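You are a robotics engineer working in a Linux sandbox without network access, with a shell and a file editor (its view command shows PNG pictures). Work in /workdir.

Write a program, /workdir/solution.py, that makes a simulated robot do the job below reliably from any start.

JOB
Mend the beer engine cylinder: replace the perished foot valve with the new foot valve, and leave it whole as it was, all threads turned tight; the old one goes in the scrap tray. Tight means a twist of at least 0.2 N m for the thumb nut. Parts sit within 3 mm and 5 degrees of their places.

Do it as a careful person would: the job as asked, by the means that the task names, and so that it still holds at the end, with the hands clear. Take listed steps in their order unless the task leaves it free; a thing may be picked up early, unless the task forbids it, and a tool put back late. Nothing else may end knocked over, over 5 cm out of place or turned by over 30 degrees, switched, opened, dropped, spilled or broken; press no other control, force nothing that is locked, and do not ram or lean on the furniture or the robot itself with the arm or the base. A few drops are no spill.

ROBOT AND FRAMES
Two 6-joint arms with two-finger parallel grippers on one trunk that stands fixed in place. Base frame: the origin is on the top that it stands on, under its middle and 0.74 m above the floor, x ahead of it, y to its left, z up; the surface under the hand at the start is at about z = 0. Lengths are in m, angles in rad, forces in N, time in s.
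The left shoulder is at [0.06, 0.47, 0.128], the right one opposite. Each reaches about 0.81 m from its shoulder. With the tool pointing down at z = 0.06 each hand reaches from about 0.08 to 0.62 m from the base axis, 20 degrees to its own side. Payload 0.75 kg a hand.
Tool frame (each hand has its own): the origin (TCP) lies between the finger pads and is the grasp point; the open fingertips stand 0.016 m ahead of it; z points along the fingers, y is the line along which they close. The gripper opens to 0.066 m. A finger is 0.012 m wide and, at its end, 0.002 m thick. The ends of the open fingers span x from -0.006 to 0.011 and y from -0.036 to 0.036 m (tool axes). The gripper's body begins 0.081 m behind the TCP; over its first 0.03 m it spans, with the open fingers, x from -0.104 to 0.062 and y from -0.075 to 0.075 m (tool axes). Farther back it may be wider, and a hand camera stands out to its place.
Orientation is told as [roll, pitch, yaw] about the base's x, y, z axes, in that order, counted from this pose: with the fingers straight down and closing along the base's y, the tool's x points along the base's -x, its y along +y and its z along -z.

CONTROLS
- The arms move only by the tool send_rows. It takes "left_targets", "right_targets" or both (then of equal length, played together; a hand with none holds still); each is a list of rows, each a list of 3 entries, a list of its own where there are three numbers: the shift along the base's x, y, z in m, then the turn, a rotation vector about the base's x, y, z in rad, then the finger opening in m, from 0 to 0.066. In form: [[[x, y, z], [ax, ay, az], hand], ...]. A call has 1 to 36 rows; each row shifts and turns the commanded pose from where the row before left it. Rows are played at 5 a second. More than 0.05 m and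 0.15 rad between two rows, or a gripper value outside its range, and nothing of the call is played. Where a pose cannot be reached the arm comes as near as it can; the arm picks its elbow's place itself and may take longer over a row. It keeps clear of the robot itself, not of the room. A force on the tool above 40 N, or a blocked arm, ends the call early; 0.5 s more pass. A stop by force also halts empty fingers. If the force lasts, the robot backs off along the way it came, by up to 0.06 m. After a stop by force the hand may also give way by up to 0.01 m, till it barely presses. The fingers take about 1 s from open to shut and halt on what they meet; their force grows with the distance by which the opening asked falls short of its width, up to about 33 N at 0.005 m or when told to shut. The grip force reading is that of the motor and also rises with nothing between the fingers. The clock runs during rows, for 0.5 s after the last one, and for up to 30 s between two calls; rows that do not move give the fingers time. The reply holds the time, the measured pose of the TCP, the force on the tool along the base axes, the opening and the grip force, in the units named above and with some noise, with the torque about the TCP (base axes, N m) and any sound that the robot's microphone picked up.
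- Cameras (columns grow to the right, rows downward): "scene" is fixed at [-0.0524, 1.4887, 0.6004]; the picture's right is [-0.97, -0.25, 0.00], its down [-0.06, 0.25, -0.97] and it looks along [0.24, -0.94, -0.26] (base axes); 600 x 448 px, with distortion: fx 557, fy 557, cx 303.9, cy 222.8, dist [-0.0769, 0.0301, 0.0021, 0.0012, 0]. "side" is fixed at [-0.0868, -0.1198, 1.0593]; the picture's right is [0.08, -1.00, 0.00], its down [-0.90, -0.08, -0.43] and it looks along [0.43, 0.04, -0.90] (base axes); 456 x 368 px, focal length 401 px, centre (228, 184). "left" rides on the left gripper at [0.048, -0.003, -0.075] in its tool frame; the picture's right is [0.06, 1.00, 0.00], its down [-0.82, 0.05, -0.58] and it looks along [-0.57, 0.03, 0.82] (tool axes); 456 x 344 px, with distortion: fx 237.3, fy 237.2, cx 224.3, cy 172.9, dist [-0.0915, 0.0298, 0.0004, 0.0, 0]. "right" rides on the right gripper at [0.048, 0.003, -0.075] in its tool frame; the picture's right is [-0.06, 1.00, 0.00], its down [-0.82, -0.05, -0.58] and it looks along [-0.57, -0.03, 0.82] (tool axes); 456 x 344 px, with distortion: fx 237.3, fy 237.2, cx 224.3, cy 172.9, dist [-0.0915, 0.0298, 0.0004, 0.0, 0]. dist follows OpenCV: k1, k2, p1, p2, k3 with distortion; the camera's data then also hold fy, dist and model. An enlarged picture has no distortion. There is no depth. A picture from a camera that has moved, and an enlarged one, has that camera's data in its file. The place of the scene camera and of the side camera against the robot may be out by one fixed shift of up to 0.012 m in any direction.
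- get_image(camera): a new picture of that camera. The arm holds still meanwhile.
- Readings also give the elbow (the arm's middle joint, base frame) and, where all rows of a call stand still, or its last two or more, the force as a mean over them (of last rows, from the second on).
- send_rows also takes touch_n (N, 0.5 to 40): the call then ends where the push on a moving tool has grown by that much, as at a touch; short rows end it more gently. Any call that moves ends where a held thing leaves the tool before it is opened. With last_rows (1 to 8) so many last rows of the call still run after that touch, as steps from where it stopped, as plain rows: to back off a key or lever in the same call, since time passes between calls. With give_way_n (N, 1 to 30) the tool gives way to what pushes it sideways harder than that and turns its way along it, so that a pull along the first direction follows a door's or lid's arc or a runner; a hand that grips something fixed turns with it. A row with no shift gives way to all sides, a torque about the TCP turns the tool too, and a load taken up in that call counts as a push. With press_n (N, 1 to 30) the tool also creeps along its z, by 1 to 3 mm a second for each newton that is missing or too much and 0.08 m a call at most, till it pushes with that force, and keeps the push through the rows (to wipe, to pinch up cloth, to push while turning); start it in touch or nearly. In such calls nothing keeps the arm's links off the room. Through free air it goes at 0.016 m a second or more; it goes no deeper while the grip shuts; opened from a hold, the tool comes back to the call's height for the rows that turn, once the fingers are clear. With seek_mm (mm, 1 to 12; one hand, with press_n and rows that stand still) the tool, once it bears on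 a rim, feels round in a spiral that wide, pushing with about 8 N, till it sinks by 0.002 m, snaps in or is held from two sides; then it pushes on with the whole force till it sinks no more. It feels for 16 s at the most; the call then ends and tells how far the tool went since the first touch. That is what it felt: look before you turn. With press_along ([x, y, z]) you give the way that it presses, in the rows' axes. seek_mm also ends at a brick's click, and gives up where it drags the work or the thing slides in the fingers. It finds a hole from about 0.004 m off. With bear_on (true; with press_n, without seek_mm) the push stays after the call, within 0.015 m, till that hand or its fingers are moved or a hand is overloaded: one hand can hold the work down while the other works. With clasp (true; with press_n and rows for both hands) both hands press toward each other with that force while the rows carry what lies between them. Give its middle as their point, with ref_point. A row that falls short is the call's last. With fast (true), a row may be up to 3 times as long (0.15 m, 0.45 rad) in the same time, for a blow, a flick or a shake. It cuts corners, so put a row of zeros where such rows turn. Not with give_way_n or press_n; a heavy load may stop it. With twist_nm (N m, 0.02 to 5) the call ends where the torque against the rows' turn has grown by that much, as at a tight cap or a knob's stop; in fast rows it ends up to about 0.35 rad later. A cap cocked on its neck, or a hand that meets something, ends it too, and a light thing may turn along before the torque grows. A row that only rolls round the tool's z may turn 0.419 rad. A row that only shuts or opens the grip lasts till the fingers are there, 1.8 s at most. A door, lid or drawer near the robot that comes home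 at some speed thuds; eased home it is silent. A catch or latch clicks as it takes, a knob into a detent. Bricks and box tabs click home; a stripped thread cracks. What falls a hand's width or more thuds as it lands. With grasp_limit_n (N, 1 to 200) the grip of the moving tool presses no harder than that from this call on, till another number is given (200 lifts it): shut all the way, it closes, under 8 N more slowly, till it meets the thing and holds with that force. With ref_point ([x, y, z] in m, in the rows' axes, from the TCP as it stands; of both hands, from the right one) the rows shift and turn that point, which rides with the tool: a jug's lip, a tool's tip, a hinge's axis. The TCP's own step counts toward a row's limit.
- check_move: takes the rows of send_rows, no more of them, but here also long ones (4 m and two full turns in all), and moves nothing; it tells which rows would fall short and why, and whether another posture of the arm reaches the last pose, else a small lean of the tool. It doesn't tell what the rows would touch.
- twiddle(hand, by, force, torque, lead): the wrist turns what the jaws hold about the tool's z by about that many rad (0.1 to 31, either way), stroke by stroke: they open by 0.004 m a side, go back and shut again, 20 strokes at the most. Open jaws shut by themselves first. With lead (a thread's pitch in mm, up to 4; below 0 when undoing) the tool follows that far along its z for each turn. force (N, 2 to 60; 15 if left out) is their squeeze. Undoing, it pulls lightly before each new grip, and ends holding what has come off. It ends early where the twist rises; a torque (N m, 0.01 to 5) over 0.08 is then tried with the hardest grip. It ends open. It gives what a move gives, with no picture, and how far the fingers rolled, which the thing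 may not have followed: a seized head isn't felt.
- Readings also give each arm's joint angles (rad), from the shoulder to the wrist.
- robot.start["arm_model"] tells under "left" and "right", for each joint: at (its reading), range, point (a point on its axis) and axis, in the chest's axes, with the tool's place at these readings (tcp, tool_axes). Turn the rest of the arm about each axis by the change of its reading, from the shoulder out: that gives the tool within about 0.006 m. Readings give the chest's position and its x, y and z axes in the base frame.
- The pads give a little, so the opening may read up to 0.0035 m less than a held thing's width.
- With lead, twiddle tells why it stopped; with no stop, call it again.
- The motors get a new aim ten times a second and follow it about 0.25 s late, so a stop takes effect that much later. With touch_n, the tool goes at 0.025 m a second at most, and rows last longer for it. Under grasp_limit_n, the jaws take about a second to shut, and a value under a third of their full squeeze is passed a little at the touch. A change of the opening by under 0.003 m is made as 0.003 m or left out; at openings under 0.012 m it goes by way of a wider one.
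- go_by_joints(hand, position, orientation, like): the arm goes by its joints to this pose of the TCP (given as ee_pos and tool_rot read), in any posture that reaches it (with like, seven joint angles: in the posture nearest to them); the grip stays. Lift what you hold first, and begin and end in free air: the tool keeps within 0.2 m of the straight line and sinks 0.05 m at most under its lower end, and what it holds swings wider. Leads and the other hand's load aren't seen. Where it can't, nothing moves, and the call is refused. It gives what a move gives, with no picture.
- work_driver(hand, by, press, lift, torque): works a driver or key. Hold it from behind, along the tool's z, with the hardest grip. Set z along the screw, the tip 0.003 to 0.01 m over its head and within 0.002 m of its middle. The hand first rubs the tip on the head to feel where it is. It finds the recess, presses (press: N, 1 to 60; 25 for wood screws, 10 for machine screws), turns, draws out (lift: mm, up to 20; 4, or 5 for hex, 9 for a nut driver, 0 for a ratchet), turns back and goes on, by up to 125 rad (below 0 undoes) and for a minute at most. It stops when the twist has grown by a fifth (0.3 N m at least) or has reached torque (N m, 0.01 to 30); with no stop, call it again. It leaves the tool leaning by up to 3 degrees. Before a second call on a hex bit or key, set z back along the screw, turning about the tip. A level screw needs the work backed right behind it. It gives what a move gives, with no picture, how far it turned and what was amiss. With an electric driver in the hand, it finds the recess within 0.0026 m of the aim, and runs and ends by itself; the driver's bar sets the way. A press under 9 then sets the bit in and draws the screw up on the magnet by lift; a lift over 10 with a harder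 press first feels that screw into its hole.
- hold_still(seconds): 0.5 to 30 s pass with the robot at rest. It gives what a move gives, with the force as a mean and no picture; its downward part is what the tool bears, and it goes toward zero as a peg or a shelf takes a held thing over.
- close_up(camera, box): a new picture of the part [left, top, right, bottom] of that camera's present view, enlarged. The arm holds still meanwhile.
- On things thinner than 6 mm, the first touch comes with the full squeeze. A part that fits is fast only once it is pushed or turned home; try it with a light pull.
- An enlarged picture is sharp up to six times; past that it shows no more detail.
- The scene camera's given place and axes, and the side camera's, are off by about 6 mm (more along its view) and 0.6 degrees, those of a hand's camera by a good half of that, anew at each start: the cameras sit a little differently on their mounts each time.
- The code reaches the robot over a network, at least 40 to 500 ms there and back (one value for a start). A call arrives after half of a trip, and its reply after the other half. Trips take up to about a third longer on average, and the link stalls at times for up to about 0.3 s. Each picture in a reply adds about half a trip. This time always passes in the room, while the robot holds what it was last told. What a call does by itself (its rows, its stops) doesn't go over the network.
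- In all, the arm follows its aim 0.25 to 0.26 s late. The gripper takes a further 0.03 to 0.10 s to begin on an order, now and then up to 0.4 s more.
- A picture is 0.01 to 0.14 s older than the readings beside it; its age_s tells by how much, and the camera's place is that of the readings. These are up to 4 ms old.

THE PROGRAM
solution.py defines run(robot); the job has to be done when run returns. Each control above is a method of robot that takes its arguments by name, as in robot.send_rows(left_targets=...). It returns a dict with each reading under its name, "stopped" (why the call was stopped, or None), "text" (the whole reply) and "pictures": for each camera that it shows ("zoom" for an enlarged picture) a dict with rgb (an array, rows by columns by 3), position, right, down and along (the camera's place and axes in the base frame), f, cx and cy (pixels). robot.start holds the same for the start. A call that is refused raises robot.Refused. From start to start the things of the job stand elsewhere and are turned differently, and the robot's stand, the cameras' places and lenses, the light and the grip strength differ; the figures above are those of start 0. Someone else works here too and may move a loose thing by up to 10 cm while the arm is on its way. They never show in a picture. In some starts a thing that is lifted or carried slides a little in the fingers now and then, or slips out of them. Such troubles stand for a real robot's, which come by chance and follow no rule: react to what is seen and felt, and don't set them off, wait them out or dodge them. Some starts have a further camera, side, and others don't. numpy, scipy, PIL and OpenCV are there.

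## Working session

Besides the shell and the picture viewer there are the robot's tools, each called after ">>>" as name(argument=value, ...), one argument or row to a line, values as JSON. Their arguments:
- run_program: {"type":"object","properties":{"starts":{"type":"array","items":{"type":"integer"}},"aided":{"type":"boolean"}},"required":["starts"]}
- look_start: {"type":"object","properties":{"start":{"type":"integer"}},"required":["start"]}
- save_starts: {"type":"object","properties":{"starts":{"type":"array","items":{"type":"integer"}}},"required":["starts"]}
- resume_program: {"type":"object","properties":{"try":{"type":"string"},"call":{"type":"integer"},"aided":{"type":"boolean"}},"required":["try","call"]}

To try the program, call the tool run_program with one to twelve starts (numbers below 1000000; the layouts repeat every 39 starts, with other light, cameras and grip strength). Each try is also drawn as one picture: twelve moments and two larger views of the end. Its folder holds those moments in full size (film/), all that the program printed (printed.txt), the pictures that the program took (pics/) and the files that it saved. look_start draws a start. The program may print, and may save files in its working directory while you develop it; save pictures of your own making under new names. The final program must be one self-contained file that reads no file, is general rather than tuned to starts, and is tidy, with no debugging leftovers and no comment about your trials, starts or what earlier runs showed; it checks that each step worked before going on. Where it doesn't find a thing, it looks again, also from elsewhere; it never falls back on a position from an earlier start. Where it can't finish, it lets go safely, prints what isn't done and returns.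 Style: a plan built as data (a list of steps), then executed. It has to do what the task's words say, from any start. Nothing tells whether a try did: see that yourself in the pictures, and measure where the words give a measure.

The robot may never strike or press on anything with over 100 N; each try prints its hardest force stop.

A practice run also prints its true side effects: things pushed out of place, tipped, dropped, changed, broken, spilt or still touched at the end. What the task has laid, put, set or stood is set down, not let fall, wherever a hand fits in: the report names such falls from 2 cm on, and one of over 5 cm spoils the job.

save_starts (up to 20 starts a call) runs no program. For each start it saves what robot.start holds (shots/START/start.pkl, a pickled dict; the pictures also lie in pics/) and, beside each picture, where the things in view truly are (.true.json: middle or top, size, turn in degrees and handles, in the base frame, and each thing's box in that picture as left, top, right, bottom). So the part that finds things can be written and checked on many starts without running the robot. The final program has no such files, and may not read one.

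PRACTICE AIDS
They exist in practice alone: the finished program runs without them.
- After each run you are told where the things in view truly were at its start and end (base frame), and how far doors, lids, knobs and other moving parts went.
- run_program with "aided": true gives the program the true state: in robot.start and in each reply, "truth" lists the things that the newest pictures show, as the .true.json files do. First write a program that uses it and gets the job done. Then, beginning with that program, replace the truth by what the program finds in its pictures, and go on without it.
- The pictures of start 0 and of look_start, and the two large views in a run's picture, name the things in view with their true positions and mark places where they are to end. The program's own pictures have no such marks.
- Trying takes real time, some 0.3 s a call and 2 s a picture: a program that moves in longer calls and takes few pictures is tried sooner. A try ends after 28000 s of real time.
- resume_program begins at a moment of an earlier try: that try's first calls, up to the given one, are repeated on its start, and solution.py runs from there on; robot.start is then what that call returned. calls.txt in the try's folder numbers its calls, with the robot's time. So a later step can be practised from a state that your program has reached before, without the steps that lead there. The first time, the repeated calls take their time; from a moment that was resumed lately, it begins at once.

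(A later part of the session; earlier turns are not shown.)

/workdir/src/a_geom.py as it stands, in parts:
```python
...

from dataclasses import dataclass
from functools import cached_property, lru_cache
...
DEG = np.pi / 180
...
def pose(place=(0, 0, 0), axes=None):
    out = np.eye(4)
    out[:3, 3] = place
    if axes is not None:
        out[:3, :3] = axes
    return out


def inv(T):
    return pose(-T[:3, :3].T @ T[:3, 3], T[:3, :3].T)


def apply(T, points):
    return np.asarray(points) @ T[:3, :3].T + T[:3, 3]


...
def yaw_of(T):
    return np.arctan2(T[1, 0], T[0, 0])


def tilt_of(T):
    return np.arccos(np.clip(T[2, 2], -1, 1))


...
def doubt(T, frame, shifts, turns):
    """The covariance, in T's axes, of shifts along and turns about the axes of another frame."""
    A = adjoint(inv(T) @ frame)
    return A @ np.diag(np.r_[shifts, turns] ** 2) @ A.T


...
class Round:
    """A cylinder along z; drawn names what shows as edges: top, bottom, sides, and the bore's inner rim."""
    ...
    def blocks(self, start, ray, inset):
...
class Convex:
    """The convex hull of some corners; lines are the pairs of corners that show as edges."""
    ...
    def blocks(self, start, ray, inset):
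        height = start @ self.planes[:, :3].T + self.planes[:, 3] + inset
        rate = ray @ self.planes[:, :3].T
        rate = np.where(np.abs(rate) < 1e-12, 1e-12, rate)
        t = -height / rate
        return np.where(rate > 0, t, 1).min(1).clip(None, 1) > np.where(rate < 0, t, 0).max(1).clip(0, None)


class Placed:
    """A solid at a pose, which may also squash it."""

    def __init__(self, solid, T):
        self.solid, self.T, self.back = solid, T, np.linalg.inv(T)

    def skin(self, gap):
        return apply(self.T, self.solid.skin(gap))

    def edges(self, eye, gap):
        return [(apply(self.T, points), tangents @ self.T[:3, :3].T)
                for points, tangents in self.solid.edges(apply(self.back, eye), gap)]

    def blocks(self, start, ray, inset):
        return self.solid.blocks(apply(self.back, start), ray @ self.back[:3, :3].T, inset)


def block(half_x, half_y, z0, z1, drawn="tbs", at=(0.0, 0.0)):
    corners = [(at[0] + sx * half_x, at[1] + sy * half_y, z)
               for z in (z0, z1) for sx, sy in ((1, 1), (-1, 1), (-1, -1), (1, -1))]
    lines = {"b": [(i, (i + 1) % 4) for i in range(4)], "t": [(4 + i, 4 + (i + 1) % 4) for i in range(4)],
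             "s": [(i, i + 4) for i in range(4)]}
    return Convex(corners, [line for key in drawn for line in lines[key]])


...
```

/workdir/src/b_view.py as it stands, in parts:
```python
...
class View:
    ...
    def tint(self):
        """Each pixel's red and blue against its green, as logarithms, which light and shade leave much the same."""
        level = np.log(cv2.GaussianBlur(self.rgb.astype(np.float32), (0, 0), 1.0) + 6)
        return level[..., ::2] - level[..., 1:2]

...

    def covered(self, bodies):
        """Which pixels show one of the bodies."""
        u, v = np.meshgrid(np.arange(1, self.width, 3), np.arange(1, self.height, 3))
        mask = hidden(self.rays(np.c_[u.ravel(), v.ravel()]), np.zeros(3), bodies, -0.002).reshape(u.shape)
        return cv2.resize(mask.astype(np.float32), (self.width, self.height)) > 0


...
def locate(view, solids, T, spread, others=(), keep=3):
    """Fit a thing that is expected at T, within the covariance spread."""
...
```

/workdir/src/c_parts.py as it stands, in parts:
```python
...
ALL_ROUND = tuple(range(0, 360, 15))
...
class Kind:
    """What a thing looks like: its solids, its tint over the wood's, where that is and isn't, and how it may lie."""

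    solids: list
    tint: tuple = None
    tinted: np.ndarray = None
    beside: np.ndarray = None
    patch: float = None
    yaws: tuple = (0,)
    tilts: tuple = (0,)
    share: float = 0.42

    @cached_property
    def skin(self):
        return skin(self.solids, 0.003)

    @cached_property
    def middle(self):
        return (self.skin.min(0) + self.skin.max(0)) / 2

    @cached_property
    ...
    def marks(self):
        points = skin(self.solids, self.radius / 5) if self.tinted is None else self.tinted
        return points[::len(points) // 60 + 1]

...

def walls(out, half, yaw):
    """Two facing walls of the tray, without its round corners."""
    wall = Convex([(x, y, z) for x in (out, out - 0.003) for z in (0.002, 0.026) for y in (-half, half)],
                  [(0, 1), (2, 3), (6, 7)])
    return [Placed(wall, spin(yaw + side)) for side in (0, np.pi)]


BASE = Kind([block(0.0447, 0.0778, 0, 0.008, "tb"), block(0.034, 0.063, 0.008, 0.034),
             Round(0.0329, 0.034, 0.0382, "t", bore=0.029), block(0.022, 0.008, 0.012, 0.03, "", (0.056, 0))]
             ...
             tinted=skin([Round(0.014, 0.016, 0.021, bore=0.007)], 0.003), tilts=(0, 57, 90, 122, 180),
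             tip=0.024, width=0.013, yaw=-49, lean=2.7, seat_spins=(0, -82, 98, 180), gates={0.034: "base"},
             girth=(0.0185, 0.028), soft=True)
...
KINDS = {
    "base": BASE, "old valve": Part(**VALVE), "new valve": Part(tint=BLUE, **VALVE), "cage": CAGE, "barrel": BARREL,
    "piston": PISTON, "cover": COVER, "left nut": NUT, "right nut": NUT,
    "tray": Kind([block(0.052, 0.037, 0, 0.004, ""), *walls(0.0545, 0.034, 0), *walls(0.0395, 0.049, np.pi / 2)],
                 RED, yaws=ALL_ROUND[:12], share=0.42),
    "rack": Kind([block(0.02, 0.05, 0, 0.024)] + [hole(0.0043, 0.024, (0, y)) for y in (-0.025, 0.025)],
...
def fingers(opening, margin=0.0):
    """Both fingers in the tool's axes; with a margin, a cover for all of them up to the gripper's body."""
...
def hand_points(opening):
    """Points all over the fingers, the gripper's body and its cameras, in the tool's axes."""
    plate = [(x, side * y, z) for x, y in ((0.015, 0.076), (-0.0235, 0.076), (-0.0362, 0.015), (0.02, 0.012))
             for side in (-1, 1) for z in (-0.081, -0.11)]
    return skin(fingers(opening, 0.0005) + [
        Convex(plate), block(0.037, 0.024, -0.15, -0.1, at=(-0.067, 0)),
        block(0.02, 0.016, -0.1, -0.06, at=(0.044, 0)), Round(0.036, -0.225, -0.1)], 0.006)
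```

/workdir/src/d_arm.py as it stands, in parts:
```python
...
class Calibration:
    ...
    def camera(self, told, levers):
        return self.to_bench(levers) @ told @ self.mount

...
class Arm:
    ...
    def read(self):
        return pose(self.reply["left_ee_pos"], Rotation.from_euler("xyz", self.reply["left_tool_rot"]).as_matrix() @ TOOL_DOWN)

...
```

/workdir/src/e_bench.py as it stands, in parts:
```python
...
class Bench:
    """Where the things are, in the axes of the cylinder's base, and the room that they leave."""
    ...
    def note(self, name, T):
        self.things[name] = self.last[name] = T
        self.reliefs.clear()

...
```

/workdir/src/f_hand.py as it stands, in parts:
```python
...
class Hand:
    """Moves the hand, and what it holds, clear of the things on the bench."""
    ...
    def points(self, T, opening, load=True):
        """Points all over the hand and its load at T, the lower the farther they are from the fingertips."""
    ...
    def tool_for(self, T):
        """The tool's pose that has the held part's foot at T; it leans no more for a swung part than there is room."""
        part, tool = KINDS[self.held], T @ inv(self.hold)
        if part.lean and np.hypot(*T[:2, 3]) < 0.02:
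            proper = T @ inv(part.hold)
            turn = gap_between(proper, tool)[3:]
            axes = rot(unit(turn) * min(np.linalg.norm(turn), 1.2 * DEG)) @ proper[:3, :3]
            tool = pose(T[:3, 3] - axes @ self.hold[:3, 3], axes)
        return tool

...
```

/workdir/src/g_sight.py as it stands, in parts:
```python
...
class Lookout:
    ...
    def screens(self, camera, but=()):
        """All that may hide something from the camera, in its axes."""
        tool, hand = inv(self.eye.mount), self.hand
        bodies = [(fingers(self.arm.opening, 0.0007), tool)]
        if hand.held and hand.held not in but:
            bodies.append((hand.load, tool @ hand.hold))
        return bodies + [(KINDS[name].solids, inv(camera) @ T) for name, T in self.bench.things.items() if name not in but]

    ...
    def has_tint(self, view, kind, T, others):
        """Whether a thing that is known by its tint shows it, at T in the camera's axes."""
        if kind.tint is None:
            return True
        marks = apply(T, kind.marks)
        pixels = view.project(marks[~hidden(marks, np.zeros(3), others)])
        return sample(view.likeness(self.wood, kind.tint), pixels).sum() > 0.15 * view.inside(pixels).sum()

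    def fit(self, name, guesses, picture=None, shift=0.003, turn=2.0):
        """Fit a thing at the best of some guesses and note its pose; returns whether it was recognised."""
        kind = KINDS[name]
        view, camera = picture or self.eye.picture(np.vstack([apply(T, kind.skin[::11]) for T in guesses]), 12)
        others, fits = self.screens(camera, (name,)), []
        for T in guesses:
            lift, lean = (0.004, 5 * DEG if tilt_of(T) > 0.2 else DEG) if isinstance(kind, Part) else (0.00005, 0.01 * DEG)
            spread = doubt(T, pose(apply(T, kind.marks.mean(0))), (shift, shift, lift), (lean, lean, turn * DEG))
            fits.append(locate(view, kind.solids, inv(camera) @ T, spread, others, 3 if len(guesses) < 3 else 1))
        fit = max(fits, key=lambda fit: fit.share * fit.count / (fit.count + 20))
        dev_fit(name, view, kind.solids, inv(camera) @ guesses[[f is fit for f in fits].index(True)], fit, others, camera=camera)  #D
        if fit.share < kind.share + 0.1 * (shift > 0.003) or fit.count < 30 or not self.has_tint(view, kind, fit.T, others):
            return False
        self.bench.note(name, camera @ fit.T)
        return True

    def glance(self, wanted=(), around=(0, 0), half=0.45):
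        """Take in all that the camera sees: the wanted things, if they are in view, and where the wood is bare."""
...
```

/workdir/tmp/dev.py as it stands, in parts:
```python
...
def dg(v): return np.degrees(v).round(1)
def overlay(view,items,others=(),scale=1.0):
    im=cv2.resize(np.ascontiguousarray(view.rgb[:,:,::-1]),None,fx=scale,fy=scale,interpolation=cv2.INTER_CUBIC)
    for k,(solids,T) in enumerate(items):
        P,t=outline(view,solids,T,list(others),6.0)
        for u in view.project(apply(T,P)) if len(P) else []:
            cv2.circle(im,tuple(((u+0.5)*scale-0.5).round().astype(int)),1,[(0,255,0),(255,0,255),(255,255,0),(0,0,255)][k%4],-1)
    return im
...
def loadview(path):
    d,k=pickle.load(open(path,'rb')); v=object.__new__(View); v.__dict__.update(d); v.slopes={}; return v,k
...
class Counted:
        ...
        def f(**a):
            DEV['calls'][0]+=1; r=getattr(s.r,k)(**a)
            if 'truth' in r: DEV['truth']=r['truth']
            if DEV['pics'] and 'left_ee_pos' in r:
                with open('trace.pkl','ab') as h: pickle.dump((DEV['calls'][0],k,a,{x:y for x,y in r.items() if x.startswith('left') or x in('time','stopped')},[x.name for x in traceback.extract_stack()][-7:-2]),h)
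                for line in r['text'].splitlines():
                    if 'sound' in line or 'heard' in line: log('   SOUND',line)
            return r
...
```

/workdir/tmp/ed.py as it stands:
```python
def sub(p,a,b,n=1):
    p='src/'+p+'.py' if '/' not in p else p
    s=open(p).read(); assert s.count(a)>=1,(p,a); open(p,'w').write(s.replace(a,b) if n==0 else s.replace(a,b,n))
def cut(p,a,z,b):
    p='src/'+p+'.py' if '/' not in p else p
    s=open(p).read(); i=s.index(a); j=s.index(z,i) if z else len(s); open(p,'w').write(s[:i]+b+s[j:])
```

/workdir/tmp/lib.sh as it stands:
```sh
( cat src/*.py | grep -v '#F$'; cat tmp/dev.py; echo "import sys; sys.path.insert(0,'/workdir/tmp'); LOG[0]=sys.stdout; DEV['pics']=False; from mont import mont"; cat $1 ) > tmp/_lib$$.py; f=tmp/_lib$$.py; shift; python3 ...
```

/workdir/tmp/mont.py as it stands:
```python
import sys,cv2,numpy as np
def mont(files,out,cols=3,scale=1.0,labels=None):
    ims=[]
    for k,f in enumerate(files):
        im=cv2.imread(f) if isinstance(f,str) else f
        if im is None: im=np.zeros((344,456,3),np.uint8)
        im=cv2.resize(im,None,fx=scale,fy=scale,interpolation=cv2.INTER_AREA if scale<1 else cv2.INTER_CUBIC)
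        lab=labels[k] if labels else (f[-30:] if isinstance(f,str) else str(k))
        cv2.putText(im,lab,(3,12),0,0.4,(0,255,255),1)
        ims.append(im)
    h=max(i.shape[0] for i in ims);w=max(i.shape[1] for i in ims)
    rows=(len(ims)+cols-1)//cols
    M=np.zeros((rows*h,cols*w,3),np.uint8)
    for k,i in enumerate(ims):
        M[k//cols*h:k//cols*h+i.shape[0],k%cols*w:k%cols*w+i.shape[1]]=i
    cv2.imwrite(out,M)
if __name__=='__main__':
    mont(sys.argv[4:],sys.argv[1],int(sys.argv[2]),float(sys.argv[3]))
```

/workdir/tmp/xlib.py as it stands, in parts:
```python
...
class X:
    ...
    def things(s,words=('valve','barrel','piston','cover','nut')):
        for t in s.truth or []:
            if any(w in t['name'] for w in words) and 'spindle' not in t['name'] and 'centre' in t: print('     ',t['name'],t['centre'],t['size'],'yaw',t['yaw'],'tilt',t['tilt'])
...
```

View /workdir/tmp/m.png

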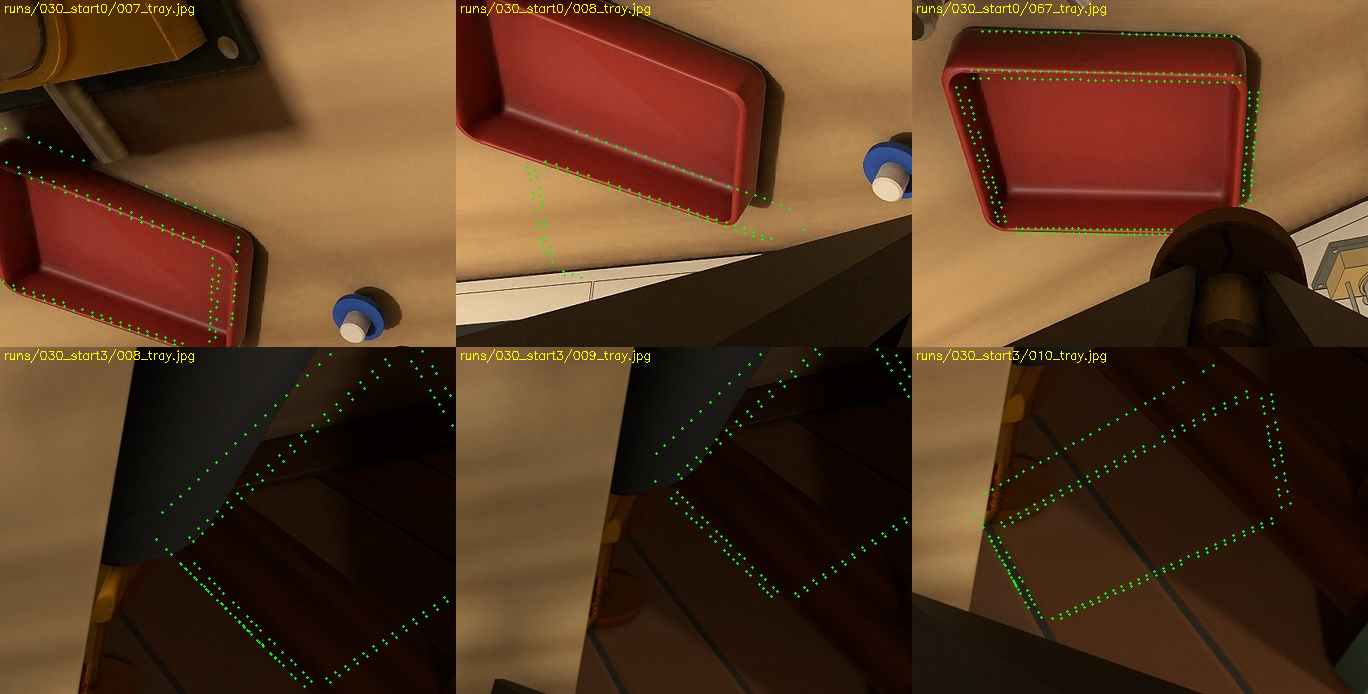

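```bash
cd /workdir && ls runs/030_start0/*glance.jpg | tr '\n' ' ' | sed 's/runs.030_start0.//g'; python3 - <<'E'
import cv2,glob,numpy as np
F=[f for f in sorted(glob.glob('runs/030_start0/*glance.jpg')) if 50<int(f.split('/')[-1][:3])<112]
print(F)
ims=[cv2.resize(cv2.imread(f)[90:230,160:290],None,fx=1.3,fy=1.3) for f in F[:9]]
cv2.imwrite('tmp/m.png',(np.hstack(ims)/255.)**0.6*255)
E
grep -a -B3 "left the tool" runs/030_start0/log.txt | cut -c1-40 | head -5
```

```text
011_glance.jpg 013_glance.jpg 014_glance.jpg 015_glance.jpg 016_glance.jpg 018_glance.jpg 023_glance.jpg 028_glance.jpg 033_glance.jpg 038_glance.jpg 043_glance.jpg 055_glance.jpg 060_glance.jpg 065_glance.jpg 070_glance.jpg 075_glance.jpg 080_glance.jpg 085_glance.jpg 089_glance.jpg 090_glance.jpg 093_glance.jpg 098_glance.jpg 103_glance.jpg 108_glance.jpg 112_glance.jpg 116_glance.jpg 120_glance.jpg ['runs/030_start0/055_glance.jpg', 'runs/030_start0/060_glance.jpg', 'runs/030_start0/065_glance.jpg', 'runs/030_start0/070_glance.jpg', 'runs/030_start0/075_glance.jpg', 'runs/030_start0/080_glance.jpg', 'runs/030_start0/085_glance.jpg', 'runs/030_start0/089_glance.jpg', 'runs/030_start0/090_glance.jpg', 'runs/030_start0/093_glance.jpg', 'runs/030_start0/098_glance.jpg', 'runs/030_start0/103_glance.jpg', 'runs/030_start0/108_glance.jpg']
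  [089_glance]
  [090_glance]
   SOUND heard: thud
   STOP stopped in row 9 (left hand): th
TROUBLE the arm was stopped (stopped in [ WARN:0@0.042] global loadsave.cpp:1063 imwrite_ Unsupported depth image for selected encoder is fallbacked to CV_8U.
```

View /workdir/tmp/m.png

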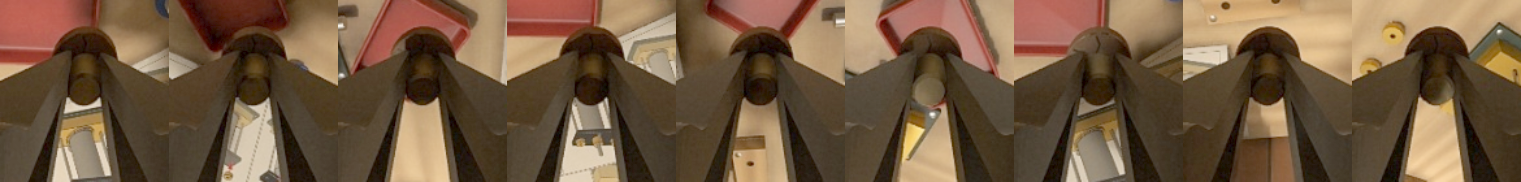

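```bash
cd /workdir && python3 - <<'E'
exec(open('tmp/ed.py').read())
# hand between the rods
sub('c_parts','yaw=-49, lean=2.7, seat_spins=(0, -82, 98, 180)','yaw=-57, lean=2, seat_spins=(0, -66, 114, 180)',0)
cut('c_parts','    plate = [(x, side',None,'''    plate = [(x, side * y, z) for x, y in ((0.015, 0.076), (-0.0235, 0.076), (-0.0362, 0.015), (0.02, 0.012))
             for side in (-1, 1) for z in (-0.081, -0.11)]
    return skin(fingers(opening, 0.0005) + [
        Convex(plate), block(0.0265, 0.058, -0.125, -0.097), block(0.037, 0.024, -0.15, -0.1, at=(-0.067, 0)),
        block(0.02, 0.016, -0.1, -0.06, at=(0.044, 0)), Round(0.036, -0.225, -0.1)], 0.006)


''')
sub('f_hand','1.2 * DEG)) @ proper','2 * DEG)) @ proper')
# tray by silhouette
sub('a_geom','class Placed:','''class Silhouette(Convex):
    """A convex solid of which only the outline against its background shows."""

    def edges(self, eye, gap):
        middles = self.corners[np.array(self.lines)].mean(1)
        inner = self.blocks(np.tile(eye, (len(middles), 1)), 3 * (middles - eye), 1e-5)
        return [edge for edge, skip in zip(super().edges(eye, gap), inner) if not skip]


class Placed:''')
sub('b_view','''    def covered(self''','''    def tinted(self, wood, tint):
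        """The picture with nothing in it but how far each pixel has gone from the wood's tint to this one."""
        view, level = copy(self), np.clip((self.tint - wood) @ tint / np.dot(tint, tint), 0.15, 0.6)
        view.rgb, view.slopes = np.dstack([60 + 200 * level] * 3), {}
        return view

    def covered(self''')
sub('a_geom','from dataclasses','from copy import copy\nfrom dataclasses')
cut('c_parts','def walls(','BASE = Kind','''def tray_outline():
    rim = [(sx * x, sy * y) for sx, sy in ((1, 1), (-1, 1), (-1, -1), (1, -1))
           for x, y in ((0.055, 0.0355), (0.0505, 0.04))[::sx * sy]]
    return Silhouette([(x, y, z) for z in (0.001, 0.0255) for x, y in rim],
                      [(i + a, (i + step) % 8 + b) for i in range(8) for a, b, step in ((0, 0, 1), (8, 8, 1), (0, 8, 0))])


''')
cut('c_parts','    "tray": Kind(','    "rack"','''    "tray": Kind([block(0.052, 0.037, 0, 0.004)] + [block(0.0015, 0.038, 0, 0.026, at=(x, 0)) for x in (-0.0535, 0.0535)]
                 + [block(0.053, 0.0015, 0, 0.026, at=(0, y)) for y in (-0.0385, 0.0385)],
                 RED, outline=[tray_outline()], yaws=ALL_ROUND[:12], share=0.55, count=100),
''')
sub('c_parts','''    patch: float = None
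''','''    patch: float = None
    outline: list = None
''')
sub('c_parts','''    share: float = 0.42
''','''    share: float = 0.42
    count: int = 30
''')
sub('c_parts','''    """What a thing looks like: its solids, its tint over the wood's, where that is and isn't, and how it may lie."""
''','''    """What a thing looks like: its solids, its tint over the wood's, where that is and isn't, and how it may lie.

    One with an outline is fitted by the border of its tint. A fit has to meet this share of at least count edge points.
    """
''')
cut('g_sight','        others, fits = self.screens(camera, (name,)), []','        self.bench.note(name, camera @ fit.T)','''        others, fits = self.screens(camera, (name,)), []
        edges = view.tinted(self.wood, kind.tint) if kind.outline else view
        for T in guesses:
            lift, lean = (0.004, 5 * DEG if tilt_of(T) > 0.2 else DEG) if isinstance(kind, Part) else (0.00005, 0.01 * DEG)
            spread = doubt(T, pose(apply(T, kind.marks.mean(0))), (shift, shift, lift), (lean, lean, turn * DEG))
            fits.append(locate(edges, kind.outline or kind.solids, inv(camera) @ T, spread, others, 3 if len(guesses) < 3 else 1))
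        fit = max(fits, key=lambda fit: fit.share * fit.count / (fit.count + 20))
        dev_fit(name, view, kind.outline or kind.solids, inv(camera) @ guesses[[f is fit for f in fits].index(True)], fit, others, camera=camera)  #D
        if fit.share < kind.share + 0.1 * (shift > 0.003) or fit.count < kind.count or not self.has_tint(view, kind, fit.T, others):
            return False
''')
E
cat > tmp/t27.py <<'E'
import glob
class Stub: pass
def stub_look(k):
    L=object.__new__(Lookout); L.bench=Bench(); L.bench.things=dict(k['things']); L.wood=k['wood']
    L.arm=Stub(); L.arm.opening=k['opening']; L.eye=Stub(); L.eye.mount=k['mount']; L.hand=Hand(L.arm,L.bench)
    if k.get('held'): L.hand.held,L.hand.hold,L.hand.width=k['held'],k['hold'],KINDS[k['held']].width
    return L
if __name__=='__main__' and sys.argv[1:2]==['tray']:
  out=[]
  def dev_fit(tag,view,solids,T0,fit,others,tool=None,camera=None): out.append((fit,camera@fit.T,overlay(view,[(solids,fit.T)],others)))
  for run in sorted(glob.glob('runs/030_*')):
    line=[]
    for f in sorted(glob.glob(run+'/*_tray.pkl'))[:14]:
        v,k=loadview(f); L=stub_look(k); L.bench.things.pop('tray',None); T=k['camera']@k['T0']
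        ok=L.fit('tray',[pose(T[:3,3]*(1,1,0))@r for r in KINDS['tray'].rests],(v,k['camera']),0.006,6)
        fit,P,im=out[-1]; n=f.split('/')[-1][:3]; cv2.imwrite(f'/tmp/tr_{run[14:]}_{n}.png',im)
        line.append(f"{n}:{fit.share:.2f}/{fit.count}"+(f"({P[0,3]*1e3:.0f},{P[1,3]*1e3:.0f},{P[2,3]*1e3:.0f},{dg(yaw_of(P))%180:.0f})" if fit.share>0.4 else '')+('*' if ok else ''))
    print(run[9:],' '.join(line))
E
time sh tmp/lib.sh tmp/t27.py tray
```

```text
start0 007:0.69/74(117,-44,-0,52) 008:0.65/95(118,-42,-0,53) 009:0.56/98(118,-44,-0,53) 012:0.79/42(141,-9,-0,50) 050:0.49/133(139,-37,0,144) 051:0.57/126(118,-40,0,54) 052:0.59/134(118,-40,-0,54) 053:0.50/108(139,-36,-0,144) 054:0.61/111(118,-40,0,54) 056:0.64/120(117,-38,-0,53) 057:0.58/45(18,-35,-0,54) 058:0.72/147(117,-38,-0,53)* 059:0.55/50(16,-14,-0,144) 061:0.79/97(117,-39,-0,53)
start11 008:0.68/77(160,-116,-0,99) 009:0.40/68(175,-99,-0,9) 010:0.67/70(160,-117,0,99) 013:0.60/80(157,-114,-0,99) 014:0.61/87(157,-114,-0,99) 015:0.13/66 017:0.58/123(159,-116,-0,99) 072:0.47/128(161,-114,0,99) 074:0.42/175(157,-115,-0,99)
start13 007:0.29/25 008:0.34/29 009:0.15/52 012:0.59/136(115,-172,0,67) 072:0.61/137(121,-175,-0,67) 074:0.56/200(115,-173,0,67)
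start19 007:0.49/80(259,443,0,44) 008:0.24/96 009:0.37/92 012:0.51/74(144,426,-0,32) 013:0.52/68(144,426,0,32) 014:0.33/105 016:0.56/187(-16,-168,-0,13) 017:0.58/188(-16,-168,-0,13) 018:0.41/157(-4,-150,-0,103) 020:0.54/158(-18,-167,0,13) 021:0.57/143(-18,-167,0,13) 022:0.41/138(-7,-147,-0,103) 024:0.04/15 025:0.00/0
start2 007:0.41/95(167,465,0,45) 010:0.65/157(-82,-140,-0,145) 011:0.50/135(-86,-119,0,55) 012:0.63/164(-82,-140,0,145) 014:0.21/14 015:0.60/35(-17,-127,-0,90) 016:0.96/13(-40,-68,-0,145) 019:0.52/185(-81,-141,-0,145) 020:0.53/173(-81,-142,-0,145) 021:0.64/156(-83,-141,-0,145) 023:0.39/156 024:0.38/191 025:0.24/87 027:0.42/155(53,493,0,180)
start3 008:0.38/85 009:0.22/95 010:0.34/114 012:0.79/105(63,-163,0,44)* 055:0.56/110(67,-190,0,134) 057:0.56/216(62,-164,0,44)
start4 007:0.48/82(259,438,0,45) 008:0.41/144(221,400,-0,45) 009:0.24/133 012:0.46/149(-58,-186,-0,116) 013:0.49/139(-58,-186,0,116) 014:0.34/139 016:0.81/12(-53,-168,-0,27) 017:0.62/36(-11,-129,-0,90) 068:0.30/94 069:0.29/83 070:0.73/124(-57,-186,-0,116)* 071:0.37/94 072:0.75/119(-57,-186,-0,116)* 074:0.31/82
start5 008:0.79/16(83,-146,-0,112) 009:0.59/66(257,436,-0,45) 010:0.37/105 013:0.56/91(77,-137,-0,112) 083:0.62/105(79,-139,0,112) 085:0.70/173(78,-138,0,112)*
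real	1m38.176s
user	1m37.855s
sys	0m2.335s
```

```bash
cd /workdir && python3 tmp/mont.py tmp/m.png 3 1 /tmp/tr_0_051.png /tmp/tr_11_074.png /tmp/tr_13_074.png /tmp/tr_19_016.png /tmp/tr_3_055.png /tmp/tr_4_012.png
```

```text
(no output)
```

View /workdir/tmp/m.png

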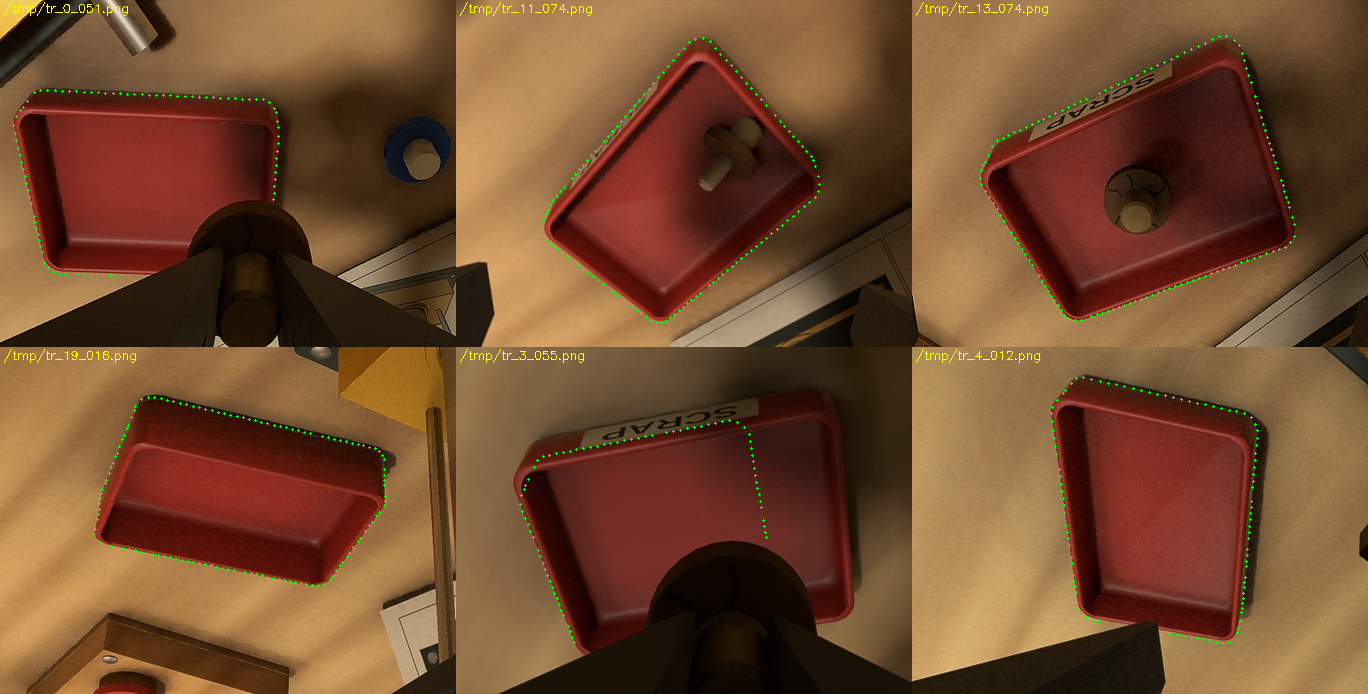

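```bash
cd /workdir && python3 - <<'E'
exec(open('tmp/ed.py').read())
cut('b_view','    def tinted(self','    def covered(self','''    def tinted(self, wood, tint):
        """A coarse picture of how far each pixel has gone from the wood's tint to this one."""
        level = np.clip((self.tint - wood) @ tint / np.dot(tint, tint), 0.15, 0.6)
        view = copy(self)
        view.rgb = np.dstack([60 + 200 * cv2.resize(level, None, fx=0.375, fy=0.375, interpolation=cv2.INTER_AREA)] * 3)
        view.height, view.width = view.rgb.shape[:2]
        view.f, view.centre, view.slopes = self.f * 0.375, self.centre * 0.375, {}
        return view

''')
sub('c_parts','share=0.55, count=100','share=0.62, count=38')
sub('c_parts','((0.055, 0.0355), (0.0505, 0.04))','((0.0548, 0.036), (0.051, 0.0398))')
E
time sh tmp/lib.sh tmp/t27.py tray
```

```text
start0 007:0.83/32(119,-43,0,52) 008:0.43/46(130,-27,-0,52) 009:0.83/42(118,-43,-0,53)* 012:0.00/0 050:0.76/43(118,-40,-0,54)* 051:0.75/49(118,-40,0,54)* 052:0.76/53(118,-40,-0,54)* 053:0.51/39(140,-36,-0,144) 054:0.77/44(118,-40,-0,54)* 056:0.90/45(117,-38,-0,53)* 057:0.46/65(96,-42,0,144) 058:0.88/59(117,-39,-0,53)* 059:0.62/18(19,-35,-0,54) 061:0.81/37(117,-38,0,53)
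start11 008:0.84/32(161,-116,-0,99) 009:0.49/24(175,-98,-0,9) 010:0.86/28(160,-116,-0,99) 013:0.76/30(157,-114,-0,100) 014:0.78/37(157,-114,-0,99) 015:0.19/29 017:0.79/47(159,-116,-0,99)* 072:0.66/49(158,-114,-0,100) 074:0.74/69(158,-114,-0,99)*
start13 007:0.26/15 008:0.00/0 009:0.19/20 012:0.83/50(115,-173,-0,67)* 072:0.61/54(121,-175,0,67) 074:0.67/77(116,-173,0,67)
start19 007:0.44/34(256,441,0,44) 008:0.40/38 009:0.50/35(166,464,0,44) 012:0.53/31(144,427,-0,32) 013:0.49/30(143,426,0,32) 014:0.35/43 016:0.90/71(-15,-168,-0,13)* 017:0.90/74(-15,-168,-0,13)* 018:0.43/64(14,-162,-0,13) 020:0.74/61(-18,-167,0,13)* 021:0.77/57(-18,-167,0,13)* 022:0.42/54(-6,-147,-0,103) 024:0.00/0 025:0.00/0
start2 007:0.50/39(166,463,0,45) 010:0.82/62(-82,-140,-0,145)* 011:0.54/51(-86,-119,0,55) 012:0.79/59(-83,-140,-0,145)* 014:0.00/0 015:0.00/0 016:0.00/0 019:0.69/68(-82,-142,-0,145) 020:0.68/67(-81,-142,-0,145) 021:0.67/56(-82,-141,-0,145) 023:0.39/54 024:0.39/71 025:0.30/36 027:0.38/65
start3 008:0.48/34(167,469,0,44) 009:0.33/46 010:0.42/50(260,428,-0,134) 012:0.84/41(63,-163,0,45)* 055:0.59/61(68,-169,0,44) 057:0.66/83(63,-164,0,44)
start4 007:0.47/35(258,437,0,45) 008:0.49/56(220,400,-0,45) 009:0.53/53(168,460,-0,45) 012:0.80/59(-58,-186,-0,116)* 013:0.80/56(-58,-186,-0,116)* 014:0.40/53(-66,-206,-0,26) 016:0.00/0 017:0.00/0 068:0.31/36 069:0.30/32 070:0.89/47(-57,-187,0,116)* 071:0.48/40(-37,-227,0,116) 072:0.90/46(-57,-187,0,116)* 074:0.32/37
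start5 008:0.27/13 009:0.61/25(260,440,-0,45) 010:0.40/40(166,459,0,44) 013:0.67/36(78,-137,-0,111) 083:0.81/40(79,-140,0,112)* 085:0.78/67(78,-138,0,112)*
real	0m39.815s
user	0m39.611s
sys	0m0.145s
```

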